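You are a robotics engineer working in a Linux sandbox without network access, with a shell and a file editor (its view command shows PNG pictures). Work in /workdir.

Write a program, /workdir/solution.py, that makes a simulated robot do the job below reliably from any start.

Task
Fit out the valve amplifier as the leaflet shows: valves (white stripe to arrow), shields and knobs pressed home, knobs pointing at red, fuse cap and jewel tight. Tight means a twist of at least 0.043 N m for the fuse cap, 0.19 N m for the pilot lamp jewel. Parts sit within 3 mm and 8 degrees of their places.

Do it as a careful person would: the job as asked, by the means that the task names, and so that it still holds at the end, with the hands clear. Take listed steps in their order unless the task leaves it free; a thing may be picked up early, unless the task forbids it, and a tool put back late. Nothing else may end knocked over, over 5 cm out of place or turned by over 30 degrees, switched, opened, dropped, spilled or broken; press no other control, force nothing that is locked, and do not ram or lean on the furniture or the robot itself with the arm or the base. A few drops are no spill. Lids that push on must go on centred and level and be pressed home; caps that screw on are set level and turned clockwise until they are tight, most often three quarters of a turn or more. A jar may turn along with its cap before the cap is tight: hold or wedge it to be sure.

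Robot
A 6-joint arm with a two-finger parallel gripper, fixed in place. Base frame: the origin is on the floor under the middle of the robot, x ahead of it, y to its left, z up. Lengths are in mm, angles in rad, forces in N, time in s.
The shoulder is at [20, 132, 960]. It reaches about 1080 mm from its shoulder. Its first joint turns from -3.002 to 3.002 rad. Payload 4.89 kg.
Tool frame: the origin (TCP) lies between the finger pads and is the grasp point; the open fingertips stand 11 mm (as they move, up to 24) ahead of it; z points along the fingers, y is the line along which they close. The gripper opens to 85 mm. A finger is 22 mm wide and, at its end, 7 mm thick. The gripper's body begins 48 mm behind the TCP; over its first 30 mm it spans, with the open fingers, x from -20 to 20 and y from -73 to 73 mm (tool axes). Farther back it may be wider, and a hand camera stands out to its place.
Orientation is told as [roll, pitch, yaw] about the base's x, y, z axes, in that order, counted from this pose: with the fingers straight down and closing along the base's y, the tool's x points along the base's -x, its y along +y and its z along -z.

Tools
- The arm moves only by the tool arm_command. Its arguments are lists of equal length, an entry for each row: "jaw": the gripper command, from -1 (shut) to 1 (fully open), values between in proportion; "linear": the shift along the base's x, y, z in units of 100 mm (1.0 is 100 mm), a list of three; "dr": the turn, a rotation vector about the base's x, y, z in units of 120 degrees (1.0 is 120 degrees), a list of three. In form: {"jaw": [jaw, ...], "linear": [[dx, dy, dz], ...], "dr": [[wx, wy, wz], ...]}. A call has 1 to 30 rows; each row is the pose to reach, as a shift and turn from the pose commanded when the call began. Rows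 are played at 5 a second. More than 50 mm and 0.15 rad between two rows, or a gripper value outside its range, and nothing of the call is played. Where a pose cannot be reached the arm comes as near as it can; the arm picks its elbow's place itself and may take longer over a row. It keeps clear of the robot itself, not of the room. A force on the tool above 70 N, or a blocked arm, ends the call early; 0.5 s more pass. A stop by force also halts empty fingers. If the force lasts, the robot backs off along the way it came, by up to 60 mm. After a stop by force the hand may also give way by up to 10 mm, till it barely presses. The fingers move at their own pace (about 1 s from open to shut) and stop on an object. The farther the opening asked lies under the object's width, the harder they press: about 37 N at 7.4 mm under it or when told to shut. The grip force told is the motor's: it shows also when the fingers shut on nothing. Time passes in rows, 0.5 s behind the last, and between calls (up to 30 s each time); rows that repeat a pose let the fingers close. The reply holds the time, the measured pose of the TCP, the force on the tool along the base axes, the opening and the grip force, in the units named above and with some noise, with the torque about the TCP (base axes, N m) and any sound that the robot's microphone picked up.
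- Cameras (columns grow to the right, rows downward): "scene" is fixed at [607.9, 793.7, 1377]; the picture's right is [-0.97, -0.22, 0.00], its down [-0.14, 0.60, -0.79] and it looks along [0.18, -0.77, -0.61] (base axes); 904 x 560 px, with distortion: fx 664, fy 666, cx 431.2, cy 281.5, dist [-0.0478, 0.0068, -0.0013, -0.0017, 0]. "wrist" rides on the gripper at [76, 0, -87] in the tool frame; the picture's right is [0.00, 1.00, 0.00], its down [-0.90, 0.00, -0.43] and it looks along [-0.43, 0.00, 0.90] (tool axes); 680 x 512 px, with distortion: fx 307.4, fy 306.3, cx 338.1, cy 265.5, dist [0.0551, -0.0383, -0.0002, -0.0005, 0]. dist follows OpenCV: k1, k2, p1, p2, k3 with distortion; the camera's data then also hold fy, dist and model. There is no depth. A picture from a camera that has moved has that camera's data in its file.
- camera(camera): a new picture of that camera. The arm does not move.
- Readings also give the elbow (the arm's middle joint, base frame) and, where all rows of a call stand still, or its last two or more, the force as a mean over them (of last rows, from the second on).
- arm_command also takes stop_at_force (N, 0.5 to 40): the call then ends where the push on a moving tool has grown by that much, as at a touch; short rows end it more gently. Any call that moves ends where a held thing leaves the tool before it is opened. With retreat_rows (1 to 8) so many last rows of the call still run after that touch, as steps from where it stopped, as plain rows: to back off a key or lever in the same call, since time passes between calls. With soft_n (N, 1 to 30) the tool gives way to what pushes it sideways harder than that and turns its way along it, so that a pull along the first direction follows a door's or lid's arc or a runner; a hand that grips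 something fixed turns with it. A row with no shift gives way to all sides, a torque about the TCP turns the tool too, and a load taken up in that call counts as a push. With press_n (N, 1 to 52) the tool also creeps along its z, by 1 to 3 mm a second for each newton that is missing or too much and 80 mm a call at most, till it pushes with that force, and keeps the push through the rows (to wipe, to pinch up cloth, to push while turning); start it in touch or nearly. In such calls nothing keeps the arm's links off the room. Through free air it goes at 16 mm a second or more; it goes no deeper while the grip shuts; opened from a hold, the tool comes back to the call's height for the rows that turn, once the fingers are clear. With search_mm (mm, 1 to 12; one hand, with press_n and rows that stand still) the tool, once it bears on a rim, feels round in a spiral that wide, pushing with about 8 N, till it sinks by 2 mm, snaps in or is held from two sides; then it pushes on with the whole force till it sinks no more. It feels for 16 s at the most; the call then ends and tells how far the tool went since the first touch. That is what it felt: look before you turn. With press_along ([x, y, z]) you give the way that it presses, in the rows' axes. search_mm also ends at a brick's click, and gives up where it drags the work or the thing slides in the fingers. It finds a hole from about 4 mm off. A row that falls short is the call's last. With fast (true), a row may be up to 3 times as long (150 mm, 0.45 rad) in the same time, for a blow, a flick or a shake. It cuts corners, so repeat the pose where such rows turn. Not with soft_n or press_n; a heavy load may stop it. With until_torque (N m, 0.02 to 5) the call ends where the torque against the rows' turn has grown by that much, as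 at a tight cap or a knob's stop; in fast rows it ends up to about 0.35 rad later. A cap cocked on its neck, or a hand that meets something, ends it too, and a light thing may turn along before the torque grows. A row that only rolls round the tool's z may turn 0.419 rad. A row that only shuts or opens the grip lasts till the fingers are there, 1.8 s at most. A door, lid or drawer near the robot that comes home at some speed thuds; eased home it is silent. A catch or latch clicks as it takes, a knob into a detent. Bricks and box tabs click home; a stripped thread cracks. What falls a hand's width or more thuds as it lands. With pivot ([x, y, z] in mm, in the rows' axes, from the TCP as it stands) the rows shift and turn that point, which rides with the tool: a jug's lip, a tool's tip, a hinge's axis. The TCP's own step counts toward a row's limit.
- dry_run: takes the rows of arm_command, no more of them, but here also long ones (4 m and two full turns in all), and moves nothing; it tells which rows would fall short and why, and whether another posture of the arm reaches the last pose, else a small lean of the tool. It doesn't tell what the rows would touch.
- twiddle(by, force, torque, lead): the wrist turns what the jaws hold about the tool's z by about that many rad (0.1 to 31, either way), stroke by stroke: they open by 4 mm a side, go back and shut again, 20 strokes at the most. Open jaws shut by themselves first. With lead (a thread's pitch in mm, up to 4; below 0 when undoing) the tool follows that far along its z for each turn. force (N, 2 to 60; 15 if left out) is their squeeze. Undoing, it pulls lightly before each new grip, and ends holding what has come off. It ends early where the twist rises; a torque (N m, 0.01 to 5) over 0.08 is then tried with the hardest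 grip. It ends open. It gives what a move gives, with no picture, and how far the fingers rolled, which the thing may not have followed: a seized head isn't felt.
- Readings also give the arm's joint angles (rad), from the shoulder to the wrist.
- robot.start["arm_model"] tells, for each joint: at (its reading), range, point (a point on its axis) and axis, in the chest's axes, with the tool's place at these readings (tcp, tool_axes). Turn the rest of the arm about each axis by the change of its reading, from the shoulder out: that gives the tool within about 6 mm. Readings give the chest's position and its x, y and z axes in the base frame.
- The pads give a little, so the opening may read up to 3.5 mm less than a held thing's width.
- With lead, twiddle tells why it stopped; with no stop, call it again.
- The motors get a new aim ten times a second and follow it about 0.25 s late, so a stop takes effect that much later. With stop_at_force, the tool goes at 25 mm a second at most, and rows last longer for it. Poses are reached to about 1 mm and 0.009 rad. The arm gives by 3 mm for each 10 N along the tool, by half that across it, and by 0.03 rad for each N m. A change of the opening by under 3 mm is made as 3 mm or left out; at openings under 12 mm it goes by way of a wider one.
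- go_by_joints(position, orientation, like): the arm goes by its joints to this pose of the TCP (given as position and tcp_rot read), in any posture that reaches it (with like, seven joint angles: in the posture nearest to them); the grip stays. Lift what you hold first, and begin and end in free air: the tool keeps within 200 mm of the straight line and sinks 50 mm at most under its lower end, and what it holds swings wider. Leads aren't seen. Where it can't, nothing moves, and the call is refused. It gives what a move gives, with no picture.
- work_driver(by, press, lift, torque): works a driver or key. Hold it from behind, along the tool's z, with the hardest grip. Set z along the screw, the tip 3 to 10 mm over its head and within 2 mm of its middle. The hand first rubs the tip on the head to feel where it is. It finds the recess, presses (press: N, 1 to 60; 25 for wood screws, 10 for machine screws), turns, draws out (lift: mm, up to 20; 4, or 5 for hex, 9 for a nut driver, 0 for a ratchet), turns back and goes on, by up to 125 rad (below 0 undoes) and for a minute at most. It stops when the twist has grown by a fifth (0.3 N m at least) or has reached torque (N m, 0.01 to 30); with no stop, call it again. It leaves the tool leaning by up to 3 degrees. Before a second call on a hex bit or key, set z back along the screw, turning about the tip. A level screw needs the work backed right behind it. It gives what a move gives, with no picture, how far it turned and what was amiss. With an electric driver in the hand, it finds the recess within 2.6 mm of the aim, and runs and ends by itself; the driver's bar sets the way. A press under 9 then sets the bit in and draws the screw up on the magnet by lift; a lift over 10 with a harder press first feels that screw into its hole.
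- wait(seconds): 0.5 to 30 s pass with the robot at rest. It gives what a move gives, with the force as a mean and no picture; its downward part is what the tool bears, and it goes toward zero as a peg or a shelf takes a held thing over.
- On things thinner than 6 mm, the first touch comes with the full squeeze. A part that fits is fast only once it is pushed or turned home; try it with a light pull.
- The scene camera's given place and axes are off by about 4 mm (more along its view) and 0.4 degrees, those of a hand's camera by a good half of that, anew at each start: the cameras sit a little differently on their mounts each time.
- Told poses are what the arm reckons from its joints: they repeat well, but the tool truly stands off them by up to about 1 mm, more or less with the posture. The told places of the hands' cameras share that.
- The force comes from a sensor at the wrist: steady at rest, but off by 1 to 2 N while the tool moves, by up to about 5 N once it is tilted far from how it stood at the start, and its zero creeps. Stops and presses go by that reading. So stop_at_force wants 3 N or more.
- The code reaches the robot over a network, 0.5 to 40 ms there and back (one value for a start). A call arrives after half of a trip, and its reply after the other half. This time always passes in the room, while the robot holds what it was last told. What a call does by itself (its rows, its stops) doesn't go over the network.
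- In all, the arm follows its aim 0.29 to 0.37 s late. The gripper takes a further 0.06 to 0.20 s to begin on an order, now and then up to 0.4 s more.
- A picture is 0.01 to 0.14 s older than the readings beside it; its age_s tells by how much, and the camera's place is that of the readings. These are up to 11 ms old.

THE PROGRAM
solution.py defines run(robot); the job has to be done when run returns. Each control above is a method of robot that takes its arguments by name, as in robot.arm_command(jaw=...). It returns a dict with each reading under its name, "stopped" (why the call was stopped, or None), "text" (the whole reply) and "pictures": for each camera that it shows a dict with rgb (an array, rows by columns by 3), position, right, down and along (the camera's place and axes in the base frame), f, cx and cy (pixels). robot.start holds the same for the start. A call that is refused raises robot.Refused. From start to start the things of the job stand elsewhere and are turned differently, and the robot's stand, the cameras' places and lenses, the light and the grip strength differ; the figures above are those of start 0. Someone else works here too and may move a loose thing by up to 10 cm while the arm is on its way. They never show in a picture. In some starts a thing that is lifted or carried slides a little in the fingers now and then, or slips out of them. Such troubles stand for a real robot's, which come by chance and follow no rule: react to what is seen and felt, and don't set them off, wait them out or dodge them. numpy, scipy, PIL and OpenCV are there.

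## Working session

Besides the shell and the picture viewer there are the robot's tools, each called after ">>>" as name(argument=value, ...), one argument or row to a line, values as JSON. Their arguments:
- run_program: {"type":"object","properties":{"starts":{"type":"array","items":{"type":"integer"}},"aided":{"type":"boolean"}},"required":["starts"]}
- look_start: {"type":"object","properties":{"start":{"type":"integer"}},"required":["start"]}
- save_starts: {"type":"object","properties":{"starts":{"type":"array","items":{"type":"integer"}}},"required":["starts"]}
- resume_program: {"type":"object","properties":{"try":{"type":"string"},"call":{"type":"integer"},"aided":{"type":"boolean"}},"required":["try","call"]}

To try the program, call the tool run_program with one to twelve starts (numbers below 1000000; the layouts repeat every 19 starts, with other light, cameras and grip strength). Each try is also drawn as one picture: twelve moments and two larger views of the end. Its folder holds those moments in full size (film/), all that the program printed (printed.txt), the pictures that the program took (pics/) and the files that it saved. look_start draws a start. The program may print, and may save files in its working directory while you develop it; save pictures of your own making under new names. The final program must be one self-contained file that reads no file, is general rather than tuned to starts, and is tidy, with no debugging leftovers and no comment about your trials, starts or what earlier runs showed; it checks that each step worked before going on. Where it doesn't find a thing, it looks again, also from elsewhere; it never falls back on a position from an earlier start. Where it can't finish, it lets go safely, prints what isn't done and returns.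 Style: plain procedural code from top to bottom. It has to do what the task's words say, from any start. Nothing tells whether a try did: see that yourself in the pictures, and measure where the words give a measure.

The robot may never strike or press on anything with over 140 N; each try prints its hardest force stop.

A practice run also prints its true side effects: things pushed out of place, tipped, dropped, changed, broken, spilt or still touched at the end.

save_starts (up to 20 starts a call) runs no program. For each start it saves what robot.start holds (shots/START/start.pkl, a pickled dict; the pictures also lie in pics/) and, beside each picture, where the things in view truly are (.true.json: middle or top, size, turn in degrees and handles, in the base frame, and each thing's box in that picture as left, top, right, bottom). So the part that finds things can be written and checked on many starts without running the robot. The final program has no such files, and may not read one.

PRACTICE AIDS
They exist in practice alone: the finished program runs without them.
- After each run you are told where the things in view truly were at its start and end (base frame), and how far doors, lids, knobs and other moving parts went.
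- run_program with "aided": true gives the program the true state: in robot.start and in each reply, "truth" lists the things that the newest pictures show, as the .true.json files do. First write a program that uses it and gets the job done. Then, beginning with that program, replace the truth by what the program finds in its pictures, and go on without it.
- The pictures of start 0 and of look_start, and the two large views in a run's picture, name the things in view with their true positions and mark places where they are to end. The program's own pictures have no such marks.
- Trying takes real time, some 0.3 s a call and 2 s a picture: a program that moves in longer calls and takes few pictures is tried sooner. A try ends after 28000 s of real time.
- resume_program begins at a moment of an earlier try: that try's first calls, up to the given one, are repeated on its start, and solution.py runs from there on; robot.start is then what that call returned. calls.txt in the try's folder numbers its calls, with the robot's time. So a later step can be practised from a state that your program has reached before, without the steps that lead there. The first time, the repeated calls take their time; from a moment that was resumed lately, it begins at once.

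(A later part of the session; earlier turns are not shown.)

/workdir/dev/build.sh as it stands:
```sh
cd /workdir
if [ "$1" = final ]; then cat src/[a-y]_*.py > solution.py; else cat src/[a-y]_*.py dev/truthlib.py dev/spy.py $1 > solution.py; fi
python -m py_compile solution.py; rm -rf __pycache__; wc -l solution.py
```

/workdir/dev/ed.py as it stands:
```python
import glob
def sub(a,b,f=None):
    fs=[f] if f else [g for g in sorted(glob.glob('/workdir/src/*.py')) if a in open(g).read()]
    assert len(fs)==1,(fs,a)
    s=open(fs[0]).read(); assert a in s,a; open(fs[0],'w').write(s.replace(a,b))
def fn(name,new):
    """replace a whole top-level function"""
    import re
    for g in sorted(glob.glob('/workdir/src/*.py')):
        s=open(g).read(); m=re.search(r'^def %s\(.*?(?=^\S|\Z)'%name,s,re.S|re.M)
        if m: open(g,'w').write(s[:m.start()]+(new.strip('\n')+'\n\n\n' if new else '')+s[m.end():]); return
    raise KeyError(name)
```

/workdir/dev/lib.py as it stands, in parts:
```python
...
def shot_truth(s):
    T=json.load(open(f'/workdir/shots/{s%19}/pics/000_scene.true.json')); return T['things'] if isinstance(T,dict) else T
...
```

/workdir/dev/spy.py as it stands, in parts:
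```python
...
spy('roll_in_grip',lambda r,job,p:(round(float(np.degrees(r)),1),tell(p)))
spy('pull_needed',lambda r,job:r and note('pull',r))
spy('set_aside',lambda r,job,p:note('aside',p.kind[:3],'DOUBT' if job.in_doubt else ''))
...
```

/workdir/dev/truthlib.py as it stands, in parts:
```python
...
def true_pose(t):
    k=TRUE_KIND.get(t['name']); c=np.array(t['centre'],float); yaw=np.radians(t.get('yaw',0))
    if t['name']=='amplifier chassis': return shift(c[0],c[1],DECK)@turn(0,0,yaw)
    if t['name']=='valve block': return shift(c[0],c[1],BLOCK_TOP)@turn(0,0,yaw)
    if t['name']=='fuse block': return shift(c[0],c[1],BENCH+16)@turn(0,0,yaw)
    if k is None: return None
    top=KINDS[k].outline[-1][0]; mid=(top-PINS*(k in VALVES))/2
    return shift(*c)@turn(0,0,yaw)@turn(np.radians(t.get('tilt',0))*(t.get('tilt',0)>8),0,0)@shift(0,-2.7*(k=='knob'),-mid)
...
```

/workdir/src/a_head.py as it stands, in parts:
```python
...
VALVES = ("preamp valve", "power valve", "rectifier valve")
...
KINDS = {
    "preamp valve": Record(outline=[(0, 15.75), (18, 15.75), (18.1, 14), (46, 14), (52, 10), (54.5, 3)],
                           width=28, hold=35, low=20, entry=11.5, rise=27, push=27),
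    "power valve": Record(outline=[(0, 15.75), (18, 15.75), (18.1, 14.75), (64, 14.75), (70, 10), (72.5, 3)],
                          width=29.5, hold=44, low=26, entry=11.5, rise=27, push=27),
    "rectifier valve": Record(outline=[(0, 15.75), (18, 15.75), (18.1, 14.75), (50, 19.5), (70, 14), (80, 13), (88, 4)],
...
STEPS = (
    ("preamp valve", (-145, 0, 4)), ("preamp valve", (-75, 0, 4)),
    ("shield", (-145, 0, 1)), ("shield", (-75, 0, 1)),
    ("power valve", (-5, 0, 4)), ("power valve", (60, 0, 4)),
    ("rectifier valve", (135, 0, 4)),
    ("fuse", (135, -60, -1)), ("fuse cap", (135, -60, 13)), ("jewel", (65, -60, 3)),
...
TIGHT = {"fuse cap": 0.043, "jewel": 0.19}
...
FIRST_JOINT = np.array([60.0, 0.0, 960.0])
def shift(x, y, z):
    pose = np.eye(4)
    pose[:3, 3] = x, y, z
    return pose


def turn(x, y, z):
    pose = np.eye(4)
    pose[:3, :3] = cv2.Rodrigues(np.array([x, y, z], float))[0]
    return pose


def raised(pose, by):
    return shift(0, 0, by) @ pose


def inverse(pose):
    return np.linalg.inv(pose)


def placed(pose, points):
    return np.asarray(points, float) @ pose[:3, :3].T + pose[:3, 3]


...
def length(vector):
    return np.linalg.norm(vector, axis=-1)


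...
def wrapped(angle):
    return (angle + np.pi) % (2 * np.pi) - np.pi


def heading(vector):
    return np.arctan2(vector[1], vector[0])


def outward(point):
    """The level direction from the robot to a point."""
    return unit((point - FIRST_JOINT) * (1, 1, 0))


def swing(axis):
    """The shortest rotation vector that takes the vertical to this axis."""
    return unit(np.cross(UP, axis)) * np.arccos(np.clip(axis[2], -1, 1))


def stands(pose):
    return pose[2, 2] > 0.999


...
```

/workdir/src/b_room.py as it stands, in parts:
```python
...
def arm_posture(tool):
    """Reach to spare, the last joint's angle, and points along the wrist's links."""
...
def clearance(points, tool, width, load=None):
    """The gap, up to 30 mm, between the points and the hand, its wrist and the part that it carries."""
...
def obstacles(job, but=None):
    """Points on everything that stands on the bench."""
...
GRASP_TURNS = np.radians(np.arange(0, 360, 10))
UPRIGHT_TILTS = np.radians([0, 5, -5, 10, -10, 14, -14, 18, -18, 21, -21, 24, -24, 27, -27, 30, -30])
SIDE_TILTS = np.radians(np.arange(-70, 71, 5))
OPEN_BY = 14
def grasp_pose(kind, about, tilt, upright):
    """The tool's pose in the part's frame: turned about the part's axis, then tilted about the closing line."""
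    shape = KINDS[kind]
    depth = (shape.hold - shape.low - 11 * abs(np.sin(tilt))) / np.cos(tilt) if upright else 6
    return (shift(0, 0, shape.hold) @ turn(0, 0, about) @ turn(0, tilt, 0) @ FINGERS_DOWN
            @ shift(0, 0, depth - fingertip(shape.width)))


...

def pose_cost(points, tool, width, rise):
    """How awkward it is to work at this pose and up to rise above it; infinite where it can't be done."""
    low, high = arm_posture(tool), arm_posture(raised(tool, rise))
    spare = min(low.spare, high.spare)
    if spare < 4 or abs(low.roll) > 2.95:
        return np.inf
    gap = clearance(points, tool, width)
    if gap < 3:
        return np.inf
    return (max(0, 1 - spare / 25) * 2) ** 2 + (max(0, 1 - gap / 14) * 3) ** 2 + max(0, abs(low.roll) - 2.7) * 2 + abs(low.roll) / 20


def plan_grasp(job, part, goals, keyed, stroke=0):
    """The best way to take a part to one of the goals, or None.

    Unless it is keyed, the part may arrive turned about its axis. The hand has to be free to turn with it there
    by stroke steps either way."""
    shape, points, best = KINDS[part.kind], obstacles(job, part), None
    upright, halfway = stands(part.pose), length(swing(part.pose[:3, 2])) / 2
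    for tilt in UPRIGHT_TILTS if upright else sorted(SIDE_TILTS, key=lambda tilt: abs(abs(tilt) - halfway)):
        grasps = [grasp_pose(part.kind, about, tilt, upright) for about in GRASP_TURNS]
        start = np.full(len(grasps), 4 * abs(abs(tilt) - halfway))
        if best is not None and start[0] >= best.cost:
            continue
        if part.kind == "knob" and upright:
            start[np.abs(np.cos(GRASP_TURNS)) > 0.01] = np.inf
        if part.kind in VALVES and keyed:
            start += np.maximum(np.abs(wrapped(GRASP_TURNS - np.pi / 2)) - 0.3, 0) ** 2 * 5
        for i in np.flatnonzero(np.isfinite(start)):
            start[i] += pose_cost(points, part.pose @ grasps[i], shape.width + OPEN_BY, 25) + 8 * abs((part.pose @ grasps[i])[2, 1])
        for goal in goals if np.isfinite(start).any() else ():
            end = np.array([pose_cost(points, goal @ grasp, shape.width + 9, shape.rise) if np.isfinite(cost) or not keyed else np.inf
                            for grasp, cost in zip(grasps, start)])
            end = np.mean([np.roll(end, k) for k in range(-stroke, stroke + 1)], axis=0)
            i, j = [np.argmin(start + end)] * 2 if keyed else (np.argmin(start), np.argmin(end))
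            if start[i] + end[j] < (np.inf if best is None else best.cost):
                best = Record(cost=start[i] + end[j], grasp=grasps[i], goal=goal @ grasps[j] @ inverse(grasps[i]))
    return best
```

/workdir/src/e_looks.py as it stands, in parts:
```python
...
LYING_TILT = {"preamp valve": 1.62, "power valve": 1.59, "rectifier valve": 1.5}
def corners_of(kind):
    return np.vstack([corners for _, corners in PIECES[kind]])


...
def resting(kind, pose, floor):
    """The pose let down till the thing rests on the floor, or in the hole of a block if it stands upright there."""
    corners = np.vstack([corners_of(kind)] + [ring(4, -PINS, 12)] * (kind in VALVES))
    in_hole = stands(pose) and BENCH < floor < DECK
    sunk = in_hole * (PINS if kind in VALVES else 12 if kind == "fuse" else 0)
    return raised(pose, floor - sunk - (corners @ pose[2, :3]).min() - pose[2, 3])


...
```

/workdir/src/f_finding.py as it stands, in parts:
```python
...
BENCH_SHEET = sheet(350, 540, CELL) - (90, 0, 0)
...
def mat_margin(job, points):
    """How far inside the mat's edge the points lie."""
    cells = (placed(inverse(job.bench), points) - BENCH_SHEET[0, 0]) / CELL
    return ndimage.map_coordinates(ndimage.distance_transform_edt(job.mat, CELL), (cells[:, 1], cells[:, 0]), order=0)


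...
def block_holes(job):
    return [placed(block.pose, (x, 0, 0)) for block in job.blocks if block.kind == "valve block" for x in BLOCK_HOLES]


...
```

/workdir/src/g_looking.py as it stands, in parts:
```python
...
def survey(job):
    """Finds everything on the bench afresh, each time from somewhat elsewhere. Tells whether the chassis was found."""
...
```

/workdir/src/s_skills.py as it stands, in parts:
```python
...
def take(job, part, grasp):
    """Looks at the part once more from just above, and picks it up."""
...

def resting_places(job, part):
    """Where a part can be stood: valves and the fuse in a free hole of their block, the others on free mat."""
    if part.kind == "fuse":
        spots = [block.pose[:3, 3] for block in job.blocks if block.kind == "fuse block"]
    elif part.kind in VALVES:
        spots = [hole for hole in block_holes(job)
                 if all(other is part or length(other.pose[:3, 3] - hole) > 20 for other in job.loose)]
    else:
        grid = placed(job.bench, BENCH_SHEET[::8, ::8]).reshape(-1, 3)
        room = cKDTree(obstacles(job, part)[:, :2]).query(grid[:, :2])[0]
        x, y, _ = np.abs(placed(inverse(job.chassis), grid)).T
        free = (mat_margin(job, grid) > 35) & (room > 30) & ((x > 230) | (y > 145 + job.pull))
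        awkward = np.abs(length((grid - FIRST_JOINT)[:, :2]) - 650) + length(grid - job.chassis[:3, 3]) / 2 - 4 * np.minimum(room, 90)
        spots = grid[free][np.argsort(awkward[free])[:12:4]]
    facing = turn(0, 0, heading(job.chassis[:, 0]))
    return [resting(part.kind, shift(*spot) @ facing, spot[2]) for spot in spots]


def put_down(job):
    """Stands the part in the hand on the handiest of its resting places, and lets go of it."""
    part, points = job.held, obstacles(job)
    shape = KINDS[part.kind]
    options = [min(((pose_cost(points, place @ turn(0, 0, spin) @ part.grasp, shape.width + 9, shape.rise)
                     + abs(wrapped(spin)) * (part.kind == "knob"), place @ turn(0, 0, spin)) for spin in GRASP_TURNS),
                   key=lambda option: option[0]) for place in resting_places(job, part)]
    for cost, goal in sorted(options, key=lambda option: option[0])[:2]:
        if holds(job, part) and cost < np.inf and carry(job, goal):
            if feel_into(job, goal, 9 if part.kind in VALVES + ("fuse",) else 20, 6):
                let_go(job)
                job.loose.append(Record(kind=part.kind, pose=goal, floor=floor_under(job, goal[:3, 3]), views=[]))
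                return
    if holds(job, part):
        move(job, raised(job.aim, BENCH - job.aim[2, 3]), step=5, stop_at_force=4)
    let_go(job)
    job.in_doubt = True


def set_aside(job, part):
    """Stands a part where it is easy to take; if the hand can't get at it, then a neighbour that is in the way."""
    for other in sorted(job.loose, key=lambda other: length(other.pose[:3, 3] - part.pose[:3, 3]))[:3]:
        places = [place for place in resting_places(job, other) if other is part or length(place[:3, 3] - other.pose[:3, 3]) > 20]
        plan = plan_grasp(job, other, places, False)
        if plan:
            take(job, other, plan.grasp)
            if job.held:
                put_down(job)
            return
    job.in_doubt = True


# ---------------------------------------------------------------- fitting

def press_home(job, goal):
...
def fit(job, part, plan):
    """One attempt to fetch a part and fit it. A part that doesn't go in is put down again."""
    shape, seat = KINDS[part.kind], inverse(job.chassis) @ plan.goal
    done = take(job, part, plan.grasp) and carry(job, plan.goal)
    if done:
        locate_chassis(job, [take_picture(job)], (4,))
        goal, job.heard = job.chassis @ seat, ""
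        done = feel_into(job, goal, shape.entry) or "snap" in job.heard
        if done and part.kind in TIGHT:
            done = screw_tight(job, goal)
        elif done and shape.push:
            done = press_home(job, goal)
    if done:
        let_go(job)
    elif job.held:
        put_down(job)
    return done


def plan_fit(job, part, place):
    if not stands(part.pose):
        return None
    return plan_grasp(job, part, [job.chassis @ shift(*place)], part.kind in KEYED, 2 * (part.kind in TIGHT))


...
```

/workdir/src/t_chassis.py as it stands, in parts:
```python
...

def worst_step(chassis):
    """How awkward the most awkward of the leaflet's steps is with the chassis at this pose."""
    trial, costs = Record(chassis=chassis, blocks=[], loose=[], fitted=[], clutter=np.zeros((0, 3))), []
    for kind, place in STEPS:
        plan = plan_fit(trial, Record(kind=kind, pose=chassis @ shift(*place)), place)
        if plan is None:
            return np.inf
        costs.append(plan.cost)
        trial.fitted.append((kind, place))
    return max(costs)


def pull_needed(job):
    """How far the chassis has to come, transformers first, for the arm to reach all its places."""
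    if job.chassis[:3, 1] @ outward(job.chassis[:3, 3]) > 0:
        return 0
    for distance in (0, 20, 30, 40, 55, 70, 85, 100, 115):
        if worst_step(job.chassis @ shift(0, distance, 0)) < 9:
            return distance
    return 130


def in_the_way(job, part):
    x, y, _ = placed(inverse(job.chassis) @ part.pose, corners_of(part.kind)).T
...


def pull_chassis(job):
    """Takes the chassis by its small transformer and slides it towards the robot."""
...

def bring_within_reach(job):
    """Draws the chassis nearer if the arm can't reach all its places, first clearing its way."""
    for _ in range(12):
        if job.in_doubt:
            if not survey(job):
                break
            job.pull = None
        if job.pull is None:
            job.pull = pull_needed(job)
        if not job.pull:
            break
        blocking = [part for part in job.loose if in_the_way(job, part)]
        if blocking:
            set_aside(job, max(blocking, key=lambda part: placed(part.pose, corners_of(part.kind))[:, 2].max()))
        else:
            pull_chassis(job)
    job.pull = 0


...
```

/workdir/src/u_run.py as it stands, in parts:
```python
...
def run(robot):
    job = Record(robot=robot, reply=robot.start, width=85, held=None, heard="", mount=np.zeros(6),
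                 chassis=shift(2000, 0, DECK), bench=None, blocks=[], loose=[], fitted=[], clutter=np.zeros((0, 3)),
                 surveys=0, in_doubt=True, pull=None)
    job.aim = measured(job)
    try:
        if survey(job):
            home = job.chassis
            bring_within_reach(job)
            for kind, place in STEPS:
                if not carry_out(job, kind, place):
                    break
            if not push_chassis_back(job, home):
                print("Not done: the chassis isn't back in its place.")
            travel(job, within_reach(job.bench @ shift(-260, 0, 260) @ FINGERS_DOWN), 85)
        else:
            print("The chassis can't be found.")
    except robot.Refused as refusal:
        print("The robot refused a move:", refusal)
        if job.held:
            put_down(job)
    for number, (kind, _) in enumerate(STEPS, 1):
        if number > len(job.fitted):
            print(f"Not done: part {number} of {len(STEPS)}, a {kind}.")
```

View /workdir/v/a.png

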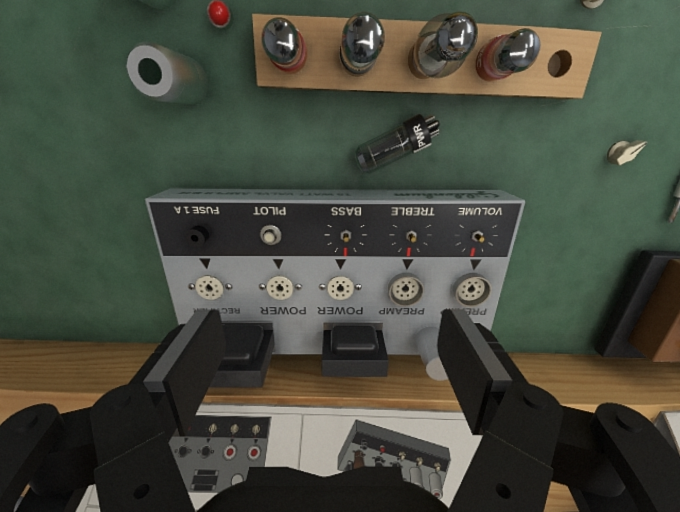

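```bash
cd /workdir/dev && export OMP_NUM_THREADS=1 && python - <<'E'
from ed import *
sub('np.arange(-70, 71, 5)','np.arange(-120, 121, 7.5)')
fn('pose_cost','''
def pose_cost(points, tool, width, rise):
    """How awkward it is to work at this pose and up to rise above it; infinite where it can't be done."""
    low, high = arm_posture(tool), arm_posture(raised(tool, rise))
    spare = min(low.spare, high.spare)
    if spare < 4 or abs(low.roll) > 2.97 or tool[2, 2] > -0.3:
        return np.inf
    gap = clearance(points, tool, width)
    if gap < 3:
        return np.inf
    return ((max(0, 1 - spare / 25) * 2) ** 2 + (max(0, 1 - gap / 14) * 3) ** 2 + 8 * abs(tool[2, 1])
            + max(0, abs(low.roll) - 2.7) * 2 + abs(low.roll) / 20)


def arrival_costs(points, kind, goal, grasps):
    """How awkward it is to bring a part to the goal by each of a round of grasps, with room to turn one that screws on."""
    costs = [pose_cost(points, goal @ grasp, KINDS[kind].width + 9, KINDS[kind].rise) for grasp in grasps]
    return np.mean([np.roll(costs, k) for k in ((-2, -1, 0, 1, 2) if kind in TIGHT else (0,))], axis=0)
''')
fn('plan_grasp','''
def plan_grasp(job, part, goals, keyed):
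    """The best way to take a part to one of the goals, or None. Unless it is keyed, it may arrive turned about its axis."""
    points, best = obstacles(job, part), None
    upright, handiest = stands(part.pose), np.mean([length(swing(pose[:3, 2])) for pose in [part.pose] + goals[:1]])
    for tilt in UPRIGHT_TILTS if upright else sorted(SIDE_TILTS, key=lambda tilt: abs(abs(tilt) - handiest)):
        start = np.full(len(GRASP_TURNS), 4 * abs(abs(tilt) - handiest))
        if best is not None and start[0] >= best.cost:
            break
        if part.kind == "knob" and upright:
            start[np.abs(np.cos(GRASP_TURNS)) > 0.01] = np.inf
        if part.kind in VALVES and keyed:
            start += np.maximum(np.abs(wrapped(GRASP_TURNS - np.pi / 2)) - 0.15, 0) ** 2 * 5
        grasps = [grasp_pose(part.kind, about, tilt, upright) for about in GRASP_TURNS]
        for i in np.flatnonzero(np.isfinite(start)):
            start[i] += pose_cost(points, part.pose @ grasps[i], KINDS[part.kind].width + OPEN_BY, 25)
        for goal in goals if np.isfinite(start).any() else ():
            end = arrival_costs(points, part.kind, goal, grasps)
            i, j = [np.argmin(start + end)] * 2 if keyed else (np.argmin(start), np.argmin(end))
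            if start[i] + end[j] < (np.inf if best is None else best.cost):
                best = Record(cost=start[i] + end[j], grasp=grasps[i], goal=goal @ grasps[j] @ inverse(grasps[i]))
    return best
''')
sub('KEYED, 2 * (part.kind in TIGHT))','KEYED)')
fn('worst_step','''
def all_in_reach(chassis):
    """Whether the hand can get at every place of the leaflet in its turn, with the chassis at this pose."""
    for number, (kind, place) in enumerate(STEPS):
        points = obstacles(Record(chassis=chassis, blocks=[], loose=[], fitted=STEPS[:number], clutter=np.zeros((0, 3))))
        rounds = ([grasp_pose(kind, about, tilt, True) for about in GRASP_TURNS] for tilt in UPRIGHT_TILTS)
        if not any(arrival_costs(points, kind, chassis @ shift(*place), grasps[9::18] if kind == "knob" else grasps).min() < 2.5
                   for grasps in rounds):
            return False
    return True
''')
fn('pull_needed','''
def pull_needed(job):
    """How far the chassis has to come, transformers first, for the arm to reach all its places."""
    if job.chassis[:3, 1] @ outward(job.chassis[:3, 3]) > 0 or all_in_reach(job.chassis):
        return 0
    return next((distance for distance in range(10, 130, 10) if all_in_reach(job.chassis @ shift(0, distance, 0))), 130) + 8
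''')
fn('resting_places','''
def resting_places(job, part, lying=False):
    """Where a part can be put: standing valves and the fuse in a free hole of their block, all else on free mat."""
    if part.kind == "fuse" and not lying:
        spots = [block.pose[:3, 3] for block in job.blocks if block.kind == "fuse block"]
    elif part.kind in VALVES and not lying:
        spots = [hole for hole in block_holes(job)
                 if all(other is part or length(other.pose[:3, 3] - hole) > 20 for other in job.loose)]
    else:
        grid = placed(job.bench, BENCH_SHEET[::8, ::8]).reshape(-1, 3)
        room = cKDTree(obstacles(job, part)[:, :2]).query(grid[:, :2])[0] - 30 * lying
        x, y, _ = np.abs(placed(inverse(job.chassis), grid)).T - 30 * lying
        free = (mat_margin(job, grid) > 35 + 30 * lying) & (room > 30) & ((x > 230) | (y > 145 + job.pull))
        awkward = np.abs(length((grid - FIRST_JOINT)[:, :2]) - 650) + length(grid - job.chassis[:3, 3]) / 2 - 4 * np.minimum(room, 80)
        spots = grid[free][np.argsort(awkward[free])[:12:4]]
    if lying:
        stance = turn(0, 0, heading(job.bench[:, 0])) @ turn(0, -LYING_TILT[part.kind], 0) @ shift(*-corners_of(part.kind).mean(0))
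    else:
        stance = turn(0, 0, heading(job.chassis[:, 0]))
    return [resting(part.kind, shift(*spot) @ stance, spot[2]) for spot in spots]
''')
sub('def put_down(job):','def put_down(job, places):')
sub('of its resting places, and','of these places, and')
sub('for place in resting_places(job, part)]\n    for cost','for place in places]\n    for cost')
fn('set_aside','''
def set_aside(job, part):
    """Puts a part where it is easy to take, standing if that can be done; failing that, a neighbour that is in the way."""
    for other in sorted(job.loose, key=lambda other: length(other.pose[:3, 3] - part.pose[:3, 3]))[:3]:
        for lying in (False,) if stands(other.pose) else (False, True):
            places = [place for place in resting_places(job, other, lying)
                      if other is part or length((place - part.pose)[:3, 3]) > length((other.pose - part.pose)[:3, 3]) + 20]
            plan = plan_grasp(job, other, places, False)
            if plan:
                take(job, other, plan.grasp)
                if job.held:
                    put_down(job, places)
                return
    job.in_doubt = True
''')
sub('''    elif job.held:
        put_down(job)''','''    elif job.held:
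        put_down(job, resting_places(job, part))''')
sub('''        if job.held:
            put_down(job)
    for number''','''        if job.held:
            put_down(job, [])
    for number''')
fn('bring_within_reach','''
def bring_within_reach(job):
    """Draws the chassis nearer if the arm can't reach all its places, first clearing its way."""
    job.pull = pull_needed(job)
    for _ in range(12):
        if not job.pull:
            break
        blocking = [part for part in job.loose if in_the_way(job, part)]
        if blocking:
            set_aside(job, max(blocking, key=lambda part: placed(part.pose, corners_of(part.kind))[:, 2].max()))
        else:
            pull_chassis(job)
        if job.in_doubt:
            job.pull = pull_needed(job) if survey(job) else 0
    job.pull = 0
''')
sub('pull=None','pull=0')
E
cat > t1.py <<'E'
from lib import *
for s in (0,5,7,9,10,11,12,14,17):
    t0=time.time(); print(s,pull_needed(Record(chassis=true_pose(shot_truth(s)[0]))),round(time.time()-t0),end=' | ')
E
python t1.py; sh build.sh
```

```text
0 0 0 | 5 0 0 | 7 38 1 | 9 0 0 | 10 78 2 | 11 118 3 | 12 0 0 | 14 18 1 | 17 0 0 | 1421 solution.py
```

>>> run_program(
  starts=[2,3,6,7,10,11,12],
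  aided=true,
)

```text
start 2: the program ran to its end; ended at 695 s after 313 calls; force stops 0; side effects: none; picture: runs/011_start2/film.png
truly, at the start (base frame, mm): amplifier chassis middle [902.0, 35.0, 801.0], turned -85.0 degrees; mains fuse middle [619.0, 42.0, 760.0], turned -93.0 degrees; preamp valve middle [703.0, 168.0, 781.0], turned -64.0 degrees; preamp valve middle [706.0, -12.0, 781.0], turned -124.0 degrees; valve shield middle [751.0, -160.0, 773.0], turned -80.0 degrees; valve shield middle [800.0, -226.0, 773.0], turned 25.0 degrees; power valve middle [742.0, 331.0, 755.0], turned 23.0 degrees; power valve middle [705.0, 48.0, 790.0], turned -49.0 degrees; rectifier valve middle [704.0, 108.0, 797.0], turned -114.0 degrees; fuse cap middle [636.0, -102.0, 748.0], turned 26.0 degrees; pilot lamp jewel middle [748.0, -78.0, 748.0], turned -103.0 degrees; pointer knob middle [632.0, 298.0, 748.0], turned 147.0 degrees; pointer knob middle [625.0, 175.0, 748.0], turned -144.0 degrees; pointer knob middle [622.0, 119.0, 748.0], turned -2.0 degrees; fuse block middle [619.0, 42.0, 748.0], turned -93.0 degrees; valve block middle [704.0, 108.0, 750.0], turned -89.0 degrees
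truly, at the end (base frame, mm): amplifier chassis middle [902.0, 35.0, 801.0], turned -85.0 degrees; preamp valve middle [895.0, 110.0, 821.0], turned -85.0 degrees; preamp valve middle [889.0, 179.0, 821.0], turned -83.0 degrees; valve shield middle [895.0, 110.0, 829.0], turned -135.0 degrees; valve shield middle [888.0, 179.0, 829.0], turned 53.0 degrees; power valve middle [908.0, -25.0, 830.0], turned -83.0 degrees; power valve middle [902.0, 40.0, 830.0], turned -83.0 degrees; rectifier valve middle [915.0, -99.0, 837.0], turned -83.0 degrees; fuse cap middle [855.0, -105.0, 816.0], turned 37.0 degrees; pilot lamp jewel middle [848.0, -35.0, 807.0], turned -79.0 degrees; pointer knob middle [844.0, 40.0, 807.0], turned -85.0 degrees; pointer knob middle [832.0, 169.0, 807.0], turned -83.0 degrees; pointer knob middle [838.0, 104.0, 807.0], turned -84.0 degrees; fuse block middle [619.0, 42.0, 748.0], turned -93.0 degrees; valve block middle [704.0, 108.0, 750.0], turned -89.0 degrees
aside pow ; FAILED fuse cap 363.9; gone fuse cap [ 71.6 -38.    0.    0.    0. ] 365.9; FAILED fuse cap 365.9; survey 400.1  | cpu 38

start 3: the program ran to its end; ended at 719 s after 325 calls; force stops 0; side effects: none; picture: runs/011_start3/film.png
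truly, at the start (base frame, mm): amplifier chassis middle [752.0, -363.0, 801.0], turned -135.0 degrees; mains fuse middle [539.0, -194.0, 760.0], turned -143.0 degrees; preamp valve middle [772.0, -175.0, 773.0], turned -76.0 degrees; preamp valve middle [592.0, -310.0, 781.0], turned -167.0 degrees; valve shield middle [498.0, -324.0, 773.0], turned -157.0 degrees; valve shield middle [550.0, -583.0, 773.0], turned 171.0 degrees; power valve middle [821.0, -70.0, 755.0], turned -38.0 degrees; power valve middle [632.0, -265.0, 790.0], turned -92.0 degrees; rectifier valve middle [671.0, -220.0, 797.0], turned -157.0 degrees; fuse cap middle [476.0, -400.0, 748.0], turned -126.0 degrees; pilot lamp jewel middle [416.0, -347.0, 748.0], turned -14.0 degrees; pointer knob middle [681.0, -56.0, 748.0], turned 120.0 degrees; pointer knob middle [641.0, -110.0, 748.0], turned -165.0 degrees; pointer knob middle [582.0, -142.0, 748.0], turned -87.0 degrees; fuse block middle [539.0, -194.0, 748.0], turned -143.0 degrees; valve block middle [671.0, -220.0, 750.0], turned -132.0 degrees
truly, at the end (base frame, mm): amplifier chassis middle [752.0, -363.0, 801.0], turned -135.0 degrees; preamp valve middle [855.0, -262.0, 821.0], turned -135.0 degrees; valve shield middle [805.0, -311.0, 829.0], turned -54.0 degrees; valve shield middle [855.0, -261.0, 829.0], turned -158.0 degrees; power valve middle [710.0, -406.0, 830.0], turned -131.0 degrees; power valve middle [756.0, -360.0, 830.0], turned -134.0 degrees; rectifier valve middle [657.0, -459.0, 838.0], turned -134.0 degrees; fuse cap middle [614.0, -415.0, 816.0], turned -118.0 degrees; pilot lamp jewel middle [664.0, -366.0, 807.0], turned -37.0 degrees; pointer knob middle [719.0, -315.0, 807.0], turned -134.0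 degrees; pointer knob middle [765.0, -270.0, 807.0], turned -137.0 degrees; pointer knob middle [811.0, -224.0, 807.0], turned -136.0 degrees; fuse block middle [539.0, -194.0, 748.0], turned -143.0 degrees; valve block middle [671.0, -220.0, 750.0], turned -132.0 degrees
aside pre ; inhand preamp valve [-0.   1.6  0.3  5.   0. ] 133.4; aside pow ; inhand power valve [ 0.5  1.7  0.7  5.3 -0.3] 294.3; FAILED power valve 321.4; inhand power valve [ 0.8  0.5 -0.5  4.2 -0.2] 339.9; inhand rectifier valve [ 3.2  0.  -0.7  1.7  0.8] 370.3 | cpu 36

start 6: the program ran to its end; ended at 668 s after 302 calls; force stops 0; side effects: none; picture: runs/011_start6/film.png
truly, at the start (base frame, mm): amplifier chassis middle [927.0, 247.0, 801.0], turned -88.0 degrees; mains fuse middle [624.0, 211.0, 760.0], turned -88.0 degrees; preamp valve middle [712.0, 380.0, 781.0], turned -65.0 degrees; preamp valve middle [712.0, 200.0, 781.0], turned -125.0 degrees; valve shield middle [661.0, 84.0, 773.0], turned 115.0 degrees; valve shield middle [735.0, 99.0, 773.0], turned -177.0 degrees; power valve middle [783.0, 304.0, 755.0], turned -151.0 degrees; power valve middle [712.0, 260.0, 790.0], turned -50.0 degrees; rectifier valve middle [712.0, 320.0, 797.0], turned -115.0 degrees; fuse cap middle [618.0, 21.0, 748.0], turned -16.0 degrees; pilot lamp jewel middle [684.0, 139.0, 748.0], turned -113.0 degrees; pointer knob middle [783.0, 542.0, 748.0], turned 44.0 degrees; pointer knob middle [652.0, 468.0, 748.0], turned 21.0 degrees; pointer knob middle [639.0, 392.0, 748.0], turned -36.0 degrees
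truly, at the end (base frame, mm): amplifier chassis middle [927.0, 247.0, 801.0], turned -88.0 degrees; preamp valve middle [923.0, 392.0, 821.0], turned -88.0 degrees; preamp valve middle [925.0, 322.0, 821.0], turned -88.0 degrees; valve shield middle [924.0, 322.0, 829.0], turned 157.0 degrees; valve shield middle [922.0, 392.0, 829.0], turned -158.0 degrees; power valve middle [929.0, 187.0, 830.0], turned -88.0 degrees; power valve middle [927.0, 252.0, 830.0], turned -87.0 degrees; rectifier valve middle [931.0, 112.0, 837.0], turned -86.0 degrees; fuse cap middle [871.0, 111.0, 816.0], turned -13.0 degrees; pilot lamp jewel middle [869.0, 181.0, 807.0], turned 143.0 degrees; pointer knob middle [867.0, 321.0, 807.0], turned -90.0 degrees; pointer knob middle [869.0, 256.0, 807.0], turned -88.0 degrees; pointer knob middle [865.0, 386.0, 807.0], turned -89.0 degrees; fuse block middle [624.0, 211.0, 748.0], turned -88.0 degrees; valve block middle [712.0, 320.0, 750.0], turned -90.0 degrees
aside pow ; aside pow  | cpu 36

start 7: the program ran to its end; ended at 390 s after 180 calls; force stops 0; side effects: none; picture: runs/011_start7/film.png
truly, at the start (base frame, mm): amplifier chassis middle [918.0, 264.0, 801.0], turned 95.0 degrees; mains fuse middle [696.0, 181.0, 760.0], turned -83.0 degrees; preamp valve middle [762.0, 330.0, 781.0], turned -65.0 degrees; preamp valve middle [762.0, 150.0, 781.0], turned -125.0 degrees; valve shield middle [759.0, 50.0, 773.0], turned 117.0 degrees; valve shield middle [915.0, -33.0, 773.0], turned 89.0 degrees; power valve middle [669.0, 475.0, 755.0], turned 5.0 degrees; power valve middle [762.0, 210.0, 790.0], turned -50.0 degrees; rectifier valve middle [762.0, 270.0, 797.0], turned -115.0 degrees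; fuse cap middle [710.0, 119.0, 748.0], turned -86.0 degrees; pilot lamp jewel middle [706.0, -37.0, 748.0], turned 55.0 degrees; pointer knob middle [767.0, 465.0, 748.0], turned 132.0 degrees; pointer knob middle [674.0, 376.0, 748.0], turned -147.0 degrees; pointer knob middle [678.0, 323.0, 748.0], turned -2.0 degrees; fuse block middle [696.0, 181.0, 748.0], turned -83.0 degrees
truly, at the end (base frame, mm): amplifier chassis middle [868.0, 257.0, 801.0], turned 93.0 degrees; mains fuse middle [696.0, 181.0, 760.0], turned -83.0 degrees; preamp valve middle [745.0, 328.0, 781.0], turned -62.0 degrees; preamp valve middle [876.0, 112.0, 821.0], turned 94.0 degrees; valve shield middle [680.0, -124.0, 773.0], turned 98.0 degrees; valve shield middle [915.0, -33.0, 773.0], turned 89.0 degrees; power valve middle [669.0, 475.0, 755.0], turned 5.0 degrees; power valve middle [752.0, 211.0, 790.0], turned -36.0 degrees; rectifier valve middle [747.0, 266.0, 797.0], turned -106.0 degrees; fuse cap middle [710.0, 119.0, 748.0], turned -86.0 degrees; pilot lamp jewel middle [706.0, -37.0, 748.0], turned 55.0 degrees; pointer knob middle [767.0, 465.0, 748.0], turned 132.0 degrees; pointer knob middle [674.0, 376.0, 748.0], turned -147.0 degrees; pointer knob middle [678.0, 323.0, 748.0], turned -2.0 degrees; fuse block middle [696.0, 181.0, 748.0], turned -83.0 degrees; valve block middle [746.0, 268.0, 750.0], turned -87.0 degrees
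Not done: the chassis isn't back in its place.
Not done: part 2 of 13, a preamp valve.
Not done: part 3 of 13, a shield.
Not done: part 4 of 13, a shield.
Not done: part 5 of 13, a power valve.
Not done: part 6 of 13, a power valve.
Not done: part 7 of 13, a rectifier valve.
Not done: part 8 of 13, a fuse.
Not done: part 9 of 13, a fuse cap.
Not done: part 10 of 13, a jewel.
Not done: part 11 of 13, a knob.
Not done: part 12 of 13, a knob.
Not done: part 13 of 13, a knob.
pull 48; aside shi ; survey 144.3 ['rectifier valve']; FAILED preamp valve 174.7; FAILED preamp valve 187.7; FAILED preamp valve 201.2; FAILED preamp valve 255.6; FAILED preamp valve 268.4; FAILED preamp valve 281.4; FAILED preamp valve 294.0; FAILED preamp valve 307.1; FAILED preamp valve 319.6; FAILED preamp valve 332.2; FAILED preamp valve 344.7; FAILED preamp valve 357.4; FAILED preamp valve 370.2 | cpu 72

start 10: the program ran to its end; ended at 1011 s after 439 calls; force stops 2, the hardest at 70 N; side effects: none; picture: runs/011_start10/film.png
truly, at the start (base frame, mm): amplifier chassis middle [985.0, 148.0, 801.0], turned 90.0 degrees; mains fuse middle [697.0, 188.0, 760.0], turned -97.0 degrees; preamp valve middle [889.0, 373.0, 774.0], turned -157.0 degrees; preamp valve middle [762.0, 150.0, 781.0], turned -125.0 degrees; valve shield middle [766.0, 70.0, 773.0], turned -96.0 degrees; valve shield middle [832.0, -32.0, 773.0], turned -128.0 degrees; power valve middle [752.0, 459.0, 755.0], turned 54.0 degrees; power valve middle [762.0, 210.0, 790.0], turned -50.0 degrees; rectifier valve middle [847.0, 269.0, 758.0], turned 59.0 degrees; fuse cap middle [834.0, 29.0, 748.0], turned -52.0 degrees; pilot lamp jewel middle [754.0, 12.0, 748.0], turned -108.0 degrees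; pointer knob middle [784.0, 534.0, 748.0], turned -170.0 degrees; pointer knob middle [689.0, 330.0, 748.0], turned -158.0 degrees; pointer knob middle [688.0, 266.0, 748.0], turned -32.0 degrees; fuse block middle [697.0, 188.0, 748.0], turned -97.0 degrees
truly, at the end (base frame, mm): amplifier chassis middle [961.0, 145.0, 801.0], turned 90.0 degrees; preamp valve middle [961.0, 70.0, 821.0], turned 91.0 degrees; valve shield middle [960.0, 70.0, 829.0], turned -169.0 degrees; valve shield middle [960.0, 0.0, 829.0], turned -130.0 degrees; power valve middle [962.0, 205.0, 830.0], turned 96.0 degrees; power valve middle [961.0, 140.0, 830.0], turned 98.0 degrees; rectifier valve middle [962.0, 280.0, 837.0], turned 89.0 degrees; fuse cap middle [1022.0, 280.0, 816.0], turned -23.0 degrees; pilot lamp jewel middle [1021.0, 210.0, 806.0], turned -88.0 degrees; pointer knob middle [1017.0, 5.0, 807.0], turned 89.0 degrees; pointer knob middle [1018.0, 70.0, 807.0], turned 90.0 degrees; pointer knob middle [1018.0, 135.0, 807.0], turned 89.0 degrees; fuse block middle [697.0, 188.0, 748.0], turned -97.0 degrees; valve block middle [762.0, 270.0, 750.0], turned -90.0 degrees
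pull 78; aside shi ; aside rec ; aside fus ; survey 191.0 ; inhand power valve [-0.9  1.3 -0.4  8.4  0.8] 373.0; aside pow ; inhand power valve [-0.6  0.5  0.6  6.2 -0.1] 459.8; 983.4 move<push_chassis_back stops so far: 1, the hardest at 70 N | stopped in row 18: the force on the tool passed its limit at 70 N (the readings a; 994.5 move<push_chassis_back stops so far: 2, the hardest at 70 N | stopped in row 15: the force on the tool passed its limit at 70 N (the readings a; 1007.6 move<push_chassis_back stops so far: 2, the hardest at 70 N | stopped in row 5: the held thing left the tool; the commanded pose is now the mea | cpu 59

start 11: the program ran to its end; ended at 1159 s after 447 calls; force stops 0; side effects: none; picture: runs/011_start11/film.png
truly, at the start (base frame, mm): amplifier chassis middle [931.0, 341.0, 801.0], turned 87.0 degrees; mains fuse middle [642.0, 195.0, 760.0], turned -97.0 degrees; preamp valve middle [771.0, 236.0, 774.0], turned -6.0 degrees; preamp valve middle [739.0, 71.0, 755.0], turned 178.0 degrees; valve shield middle [818.0, 108.0, 773.0], turned 62.0 degrees; valve shield middle [805.0, 8.0, 773.0], turned -162.0 degrees; power valve middle [620.0, 386.0, 755.0], turned 88.0 degrees; power valve middle [712.0, 210.0, 790.0], turned -50.0 degrees; rectifier valve middle [712.0, 270.0, 797.0], turned -115.0 degrees; fuse cap middle [720.0, -14.0, 748.0], turned -128.0 degrees; pilot lamp jewel middle [671.0, -8.0, 748.0], turned -83.0 degrees; pointer knob middle [783.0, 376.0, 748.0], turned 104.0 degrees; pointer knob middle [645.0, 443.0, 748.0], turned 56.0 degrees; pointer knob middle [627.0, 307.0, 748.0], turned -32.0 degrees; fuse block middle [642.0, 195.0, 748.0], turned -97.0 degrees
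truly, at the end (base frame, mm): amplifier chassis middle [804.0, 345.0, 801.0], turned 85.0 degrees; mains fuse middle [624.0, 197.0, 760.0], turned -95.0 degrees; preamp valve middle [690.0, 391.0, 781.0], turned -2.0 degrees; preamp valve middle [791.0, 200.0, 821.0], turned 85.0 degrees; valve shield middle [818.0, 108.0, 773.0], turned 62.0 degrees; valve shield middle [805.0, 8.0, 773.0], turned -162.0 degrees; power valve middle [617.0, 387.0, 755.0], turned 89.0 degrees; power valve middle [674.0, 213.0, 790.0], turned -55.0 degrees; rectifier valve middle [676.0, 273.0, 797.0], turned -120.0 degrees; fuse cap middle [720.0, -14.0, 748.0], turned -128.0 degrees; pilot lamp jewel middle [671.0, -8.0, 748.0], turned -83.0 degrees; pointer knob middle [728.0, -105.0, 748.0], turned 88.0 degrees; pointer knob middle [645.0, 443.0, 748.0], turned 56.0 degrees; pointer knob middle [627.0, 307.0, 748.0], turned -32.0 degrees; valve block middle [676.0, 273.0, 750.0], turned -95.0 degrees; fuse block middle [624.0, 197.0, 748.0], turned -95.0 degrees
Not done: the chassis isn't back in its place.
Not done: part 2 of 13, a preamp valve.
Not done: part 3 of 13, a shield.
Not done: part 4 of 13, a shield.
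Not done: part 5 of 13, a power valve.
Not done: part 6 of 13, a power valve.
Not done: part 7 of 13, a rectifier valve.
Not done: part 8 of 13, a fuse.
Not done: part 9 of 13, a fuse cap.
Not done: part 10 of 13, a jewel.
Not done: part 11 of 13, a knob.
Not done: part 12 of 13, a knob.
Not done: part 13 of 13, a knob.
pull 128; aside pre ; aside kno ; survey 170.6 ['rectifier valve']; gone preamp valve [-0.6 -1.   0.5  1.1 -0.6] 198.5; FAILED preamp valve 198.5; survey 234.9 ['rectifier valve']; gone preamp valve [-0.4 -0.4  0.5  1.3  0. ] 261.1; FAILED preamp valve 261.1; survey 297.3 ; gone preamp valve [-0.9 -0.7  0.5  2.7 -0.6] 324.3; FAILED preamp valve 324.3; survey 360.6 ['rectifier valve']; aside pre ; gone preamp valve [-0.4 -0.8  0.5  0.5  0. ] 422.4; FAILED preamp valve 422.4; survey 459.1 ['rectifier valve']; gone preamp valve [-0.8 -0.9  0.5  1.7  0. ] 483.3; FAILED preamp valve 483.3; survey 519.4 ['rectifier valve']; gone preamp valve [-0.3 -0.9  0.5  1.8 -0.3] 587.8; FAILED preamp valve 587.8; survey 624.1 ['rectifier valve']; misplaced power valve [682.7 270.4 790.5] t105 err [  -5.4  -29.7    7.3   -0.  -105.4]; gone preamp valve [-0.8 -0.6  0.5  2.3  0. ] 650.1; FAILED preamp valve  | cpu 297

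start 12: the program ran to its end; ended at 797 s after 339 calls; force stops 0; side effects: none; picture: runs/011_start12/film.png
truly, at the start (base frame, mm): amplifier chassis middle [794.0, 271.0, 801.0], turned 87.0 degrees; mains fuse middle [522.0, 211.0, 760.0], turned -90.0 degrees; preamp valve middle [615.0, 406.0, 781.0], turned -67.0 degrees; preamp valve middle [663.0, 203.0, 765.0], turned -99.0 degrees; valve shield middle [658.0, 19.0, 773.0], turned -91.0 degrees; valve shield middle [547.0, -9.0, 773.0], turned -167.0 degrees; power valve middle [619.0, 554.0, 755.0], turned 171.0 degrees; power valve middle [611.0, 286.0, 790.0], turned -52.0 degrees; rectifier valve middle [671.0, 343.0, 782.0], turned -26.0 degrees; fuse cap middle [528.0, 152.0, 748.0], turned -58.0 degrees; pilot lamp jewel middle [583.0, 119.0, 748.0], turned 158.0 degrees; pointer knob middle [560.0, 539.0, 748.0], turned -44.0 degrees; pointer knob middle [531.0, 390.0, 748.0], turned -118.0 degrees; pointer knob middle [547.0, 297.0, 748.0], turned -32.0 degrees; fuse block middle [522.0, 211.0, 748.0], turned -90.0 degrees; valve block middle [613.0, 346.0, 750.0], turned -92.0 degrees
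truly, at the end (base frame, mm): amplifier chassis middle [794.0, 271.0, 801.0], turned 87.0 degrees; preamp valve middle [787.0, 126.0, 821.0], turned 85.0 degrees; preamp valve middle [791.0, 196.0, 821.0], turned 88.0 degrees; valve shield middle [787.0, 126.0, 829.0], turned -80.0 degrees; valve shield middle [790.0, 196.0, 829.0], turned 128.0 degrees; power valve middle [797.0, 331.0, 830.0], turned 87.0 degrees; power valve middle [794.0, 266.0, 830.0], turned 92.0 degrees; rectifier valve middle [800.0, 406.0, 837.0], turned 89.0 degrees; fuse cap middle [860.0, 403.0, 816.0], turned 9.0 degrees; pilot lamp jewel middle [857.0, 333.0, 807.0], turned 115.0 degrees; pointer knob middle [847.0, 193.0, 807.0], turned 87.0 degrees; pointer knob middle [844.0, 128.0, 807.0], turned 90.0 degrees; pointer knob middle [850.0, 258.0, 807.0], turned 86.0 degrees; fuse block middle [522.0, 210.0, 748.0], turned -90.0 degrees; valve block middle [613.0, 346.0, 750.0], turned -92.0 degrees
aside pre ; inhand power valve [-1.8 -0.6  0.4  4.6 -0.2] 260.1; aside pow ; aside rec ; inhand rectifier valve [-3.3 -0.5  0.1  2.1 -0.4] 416.8 | cpu 40
```

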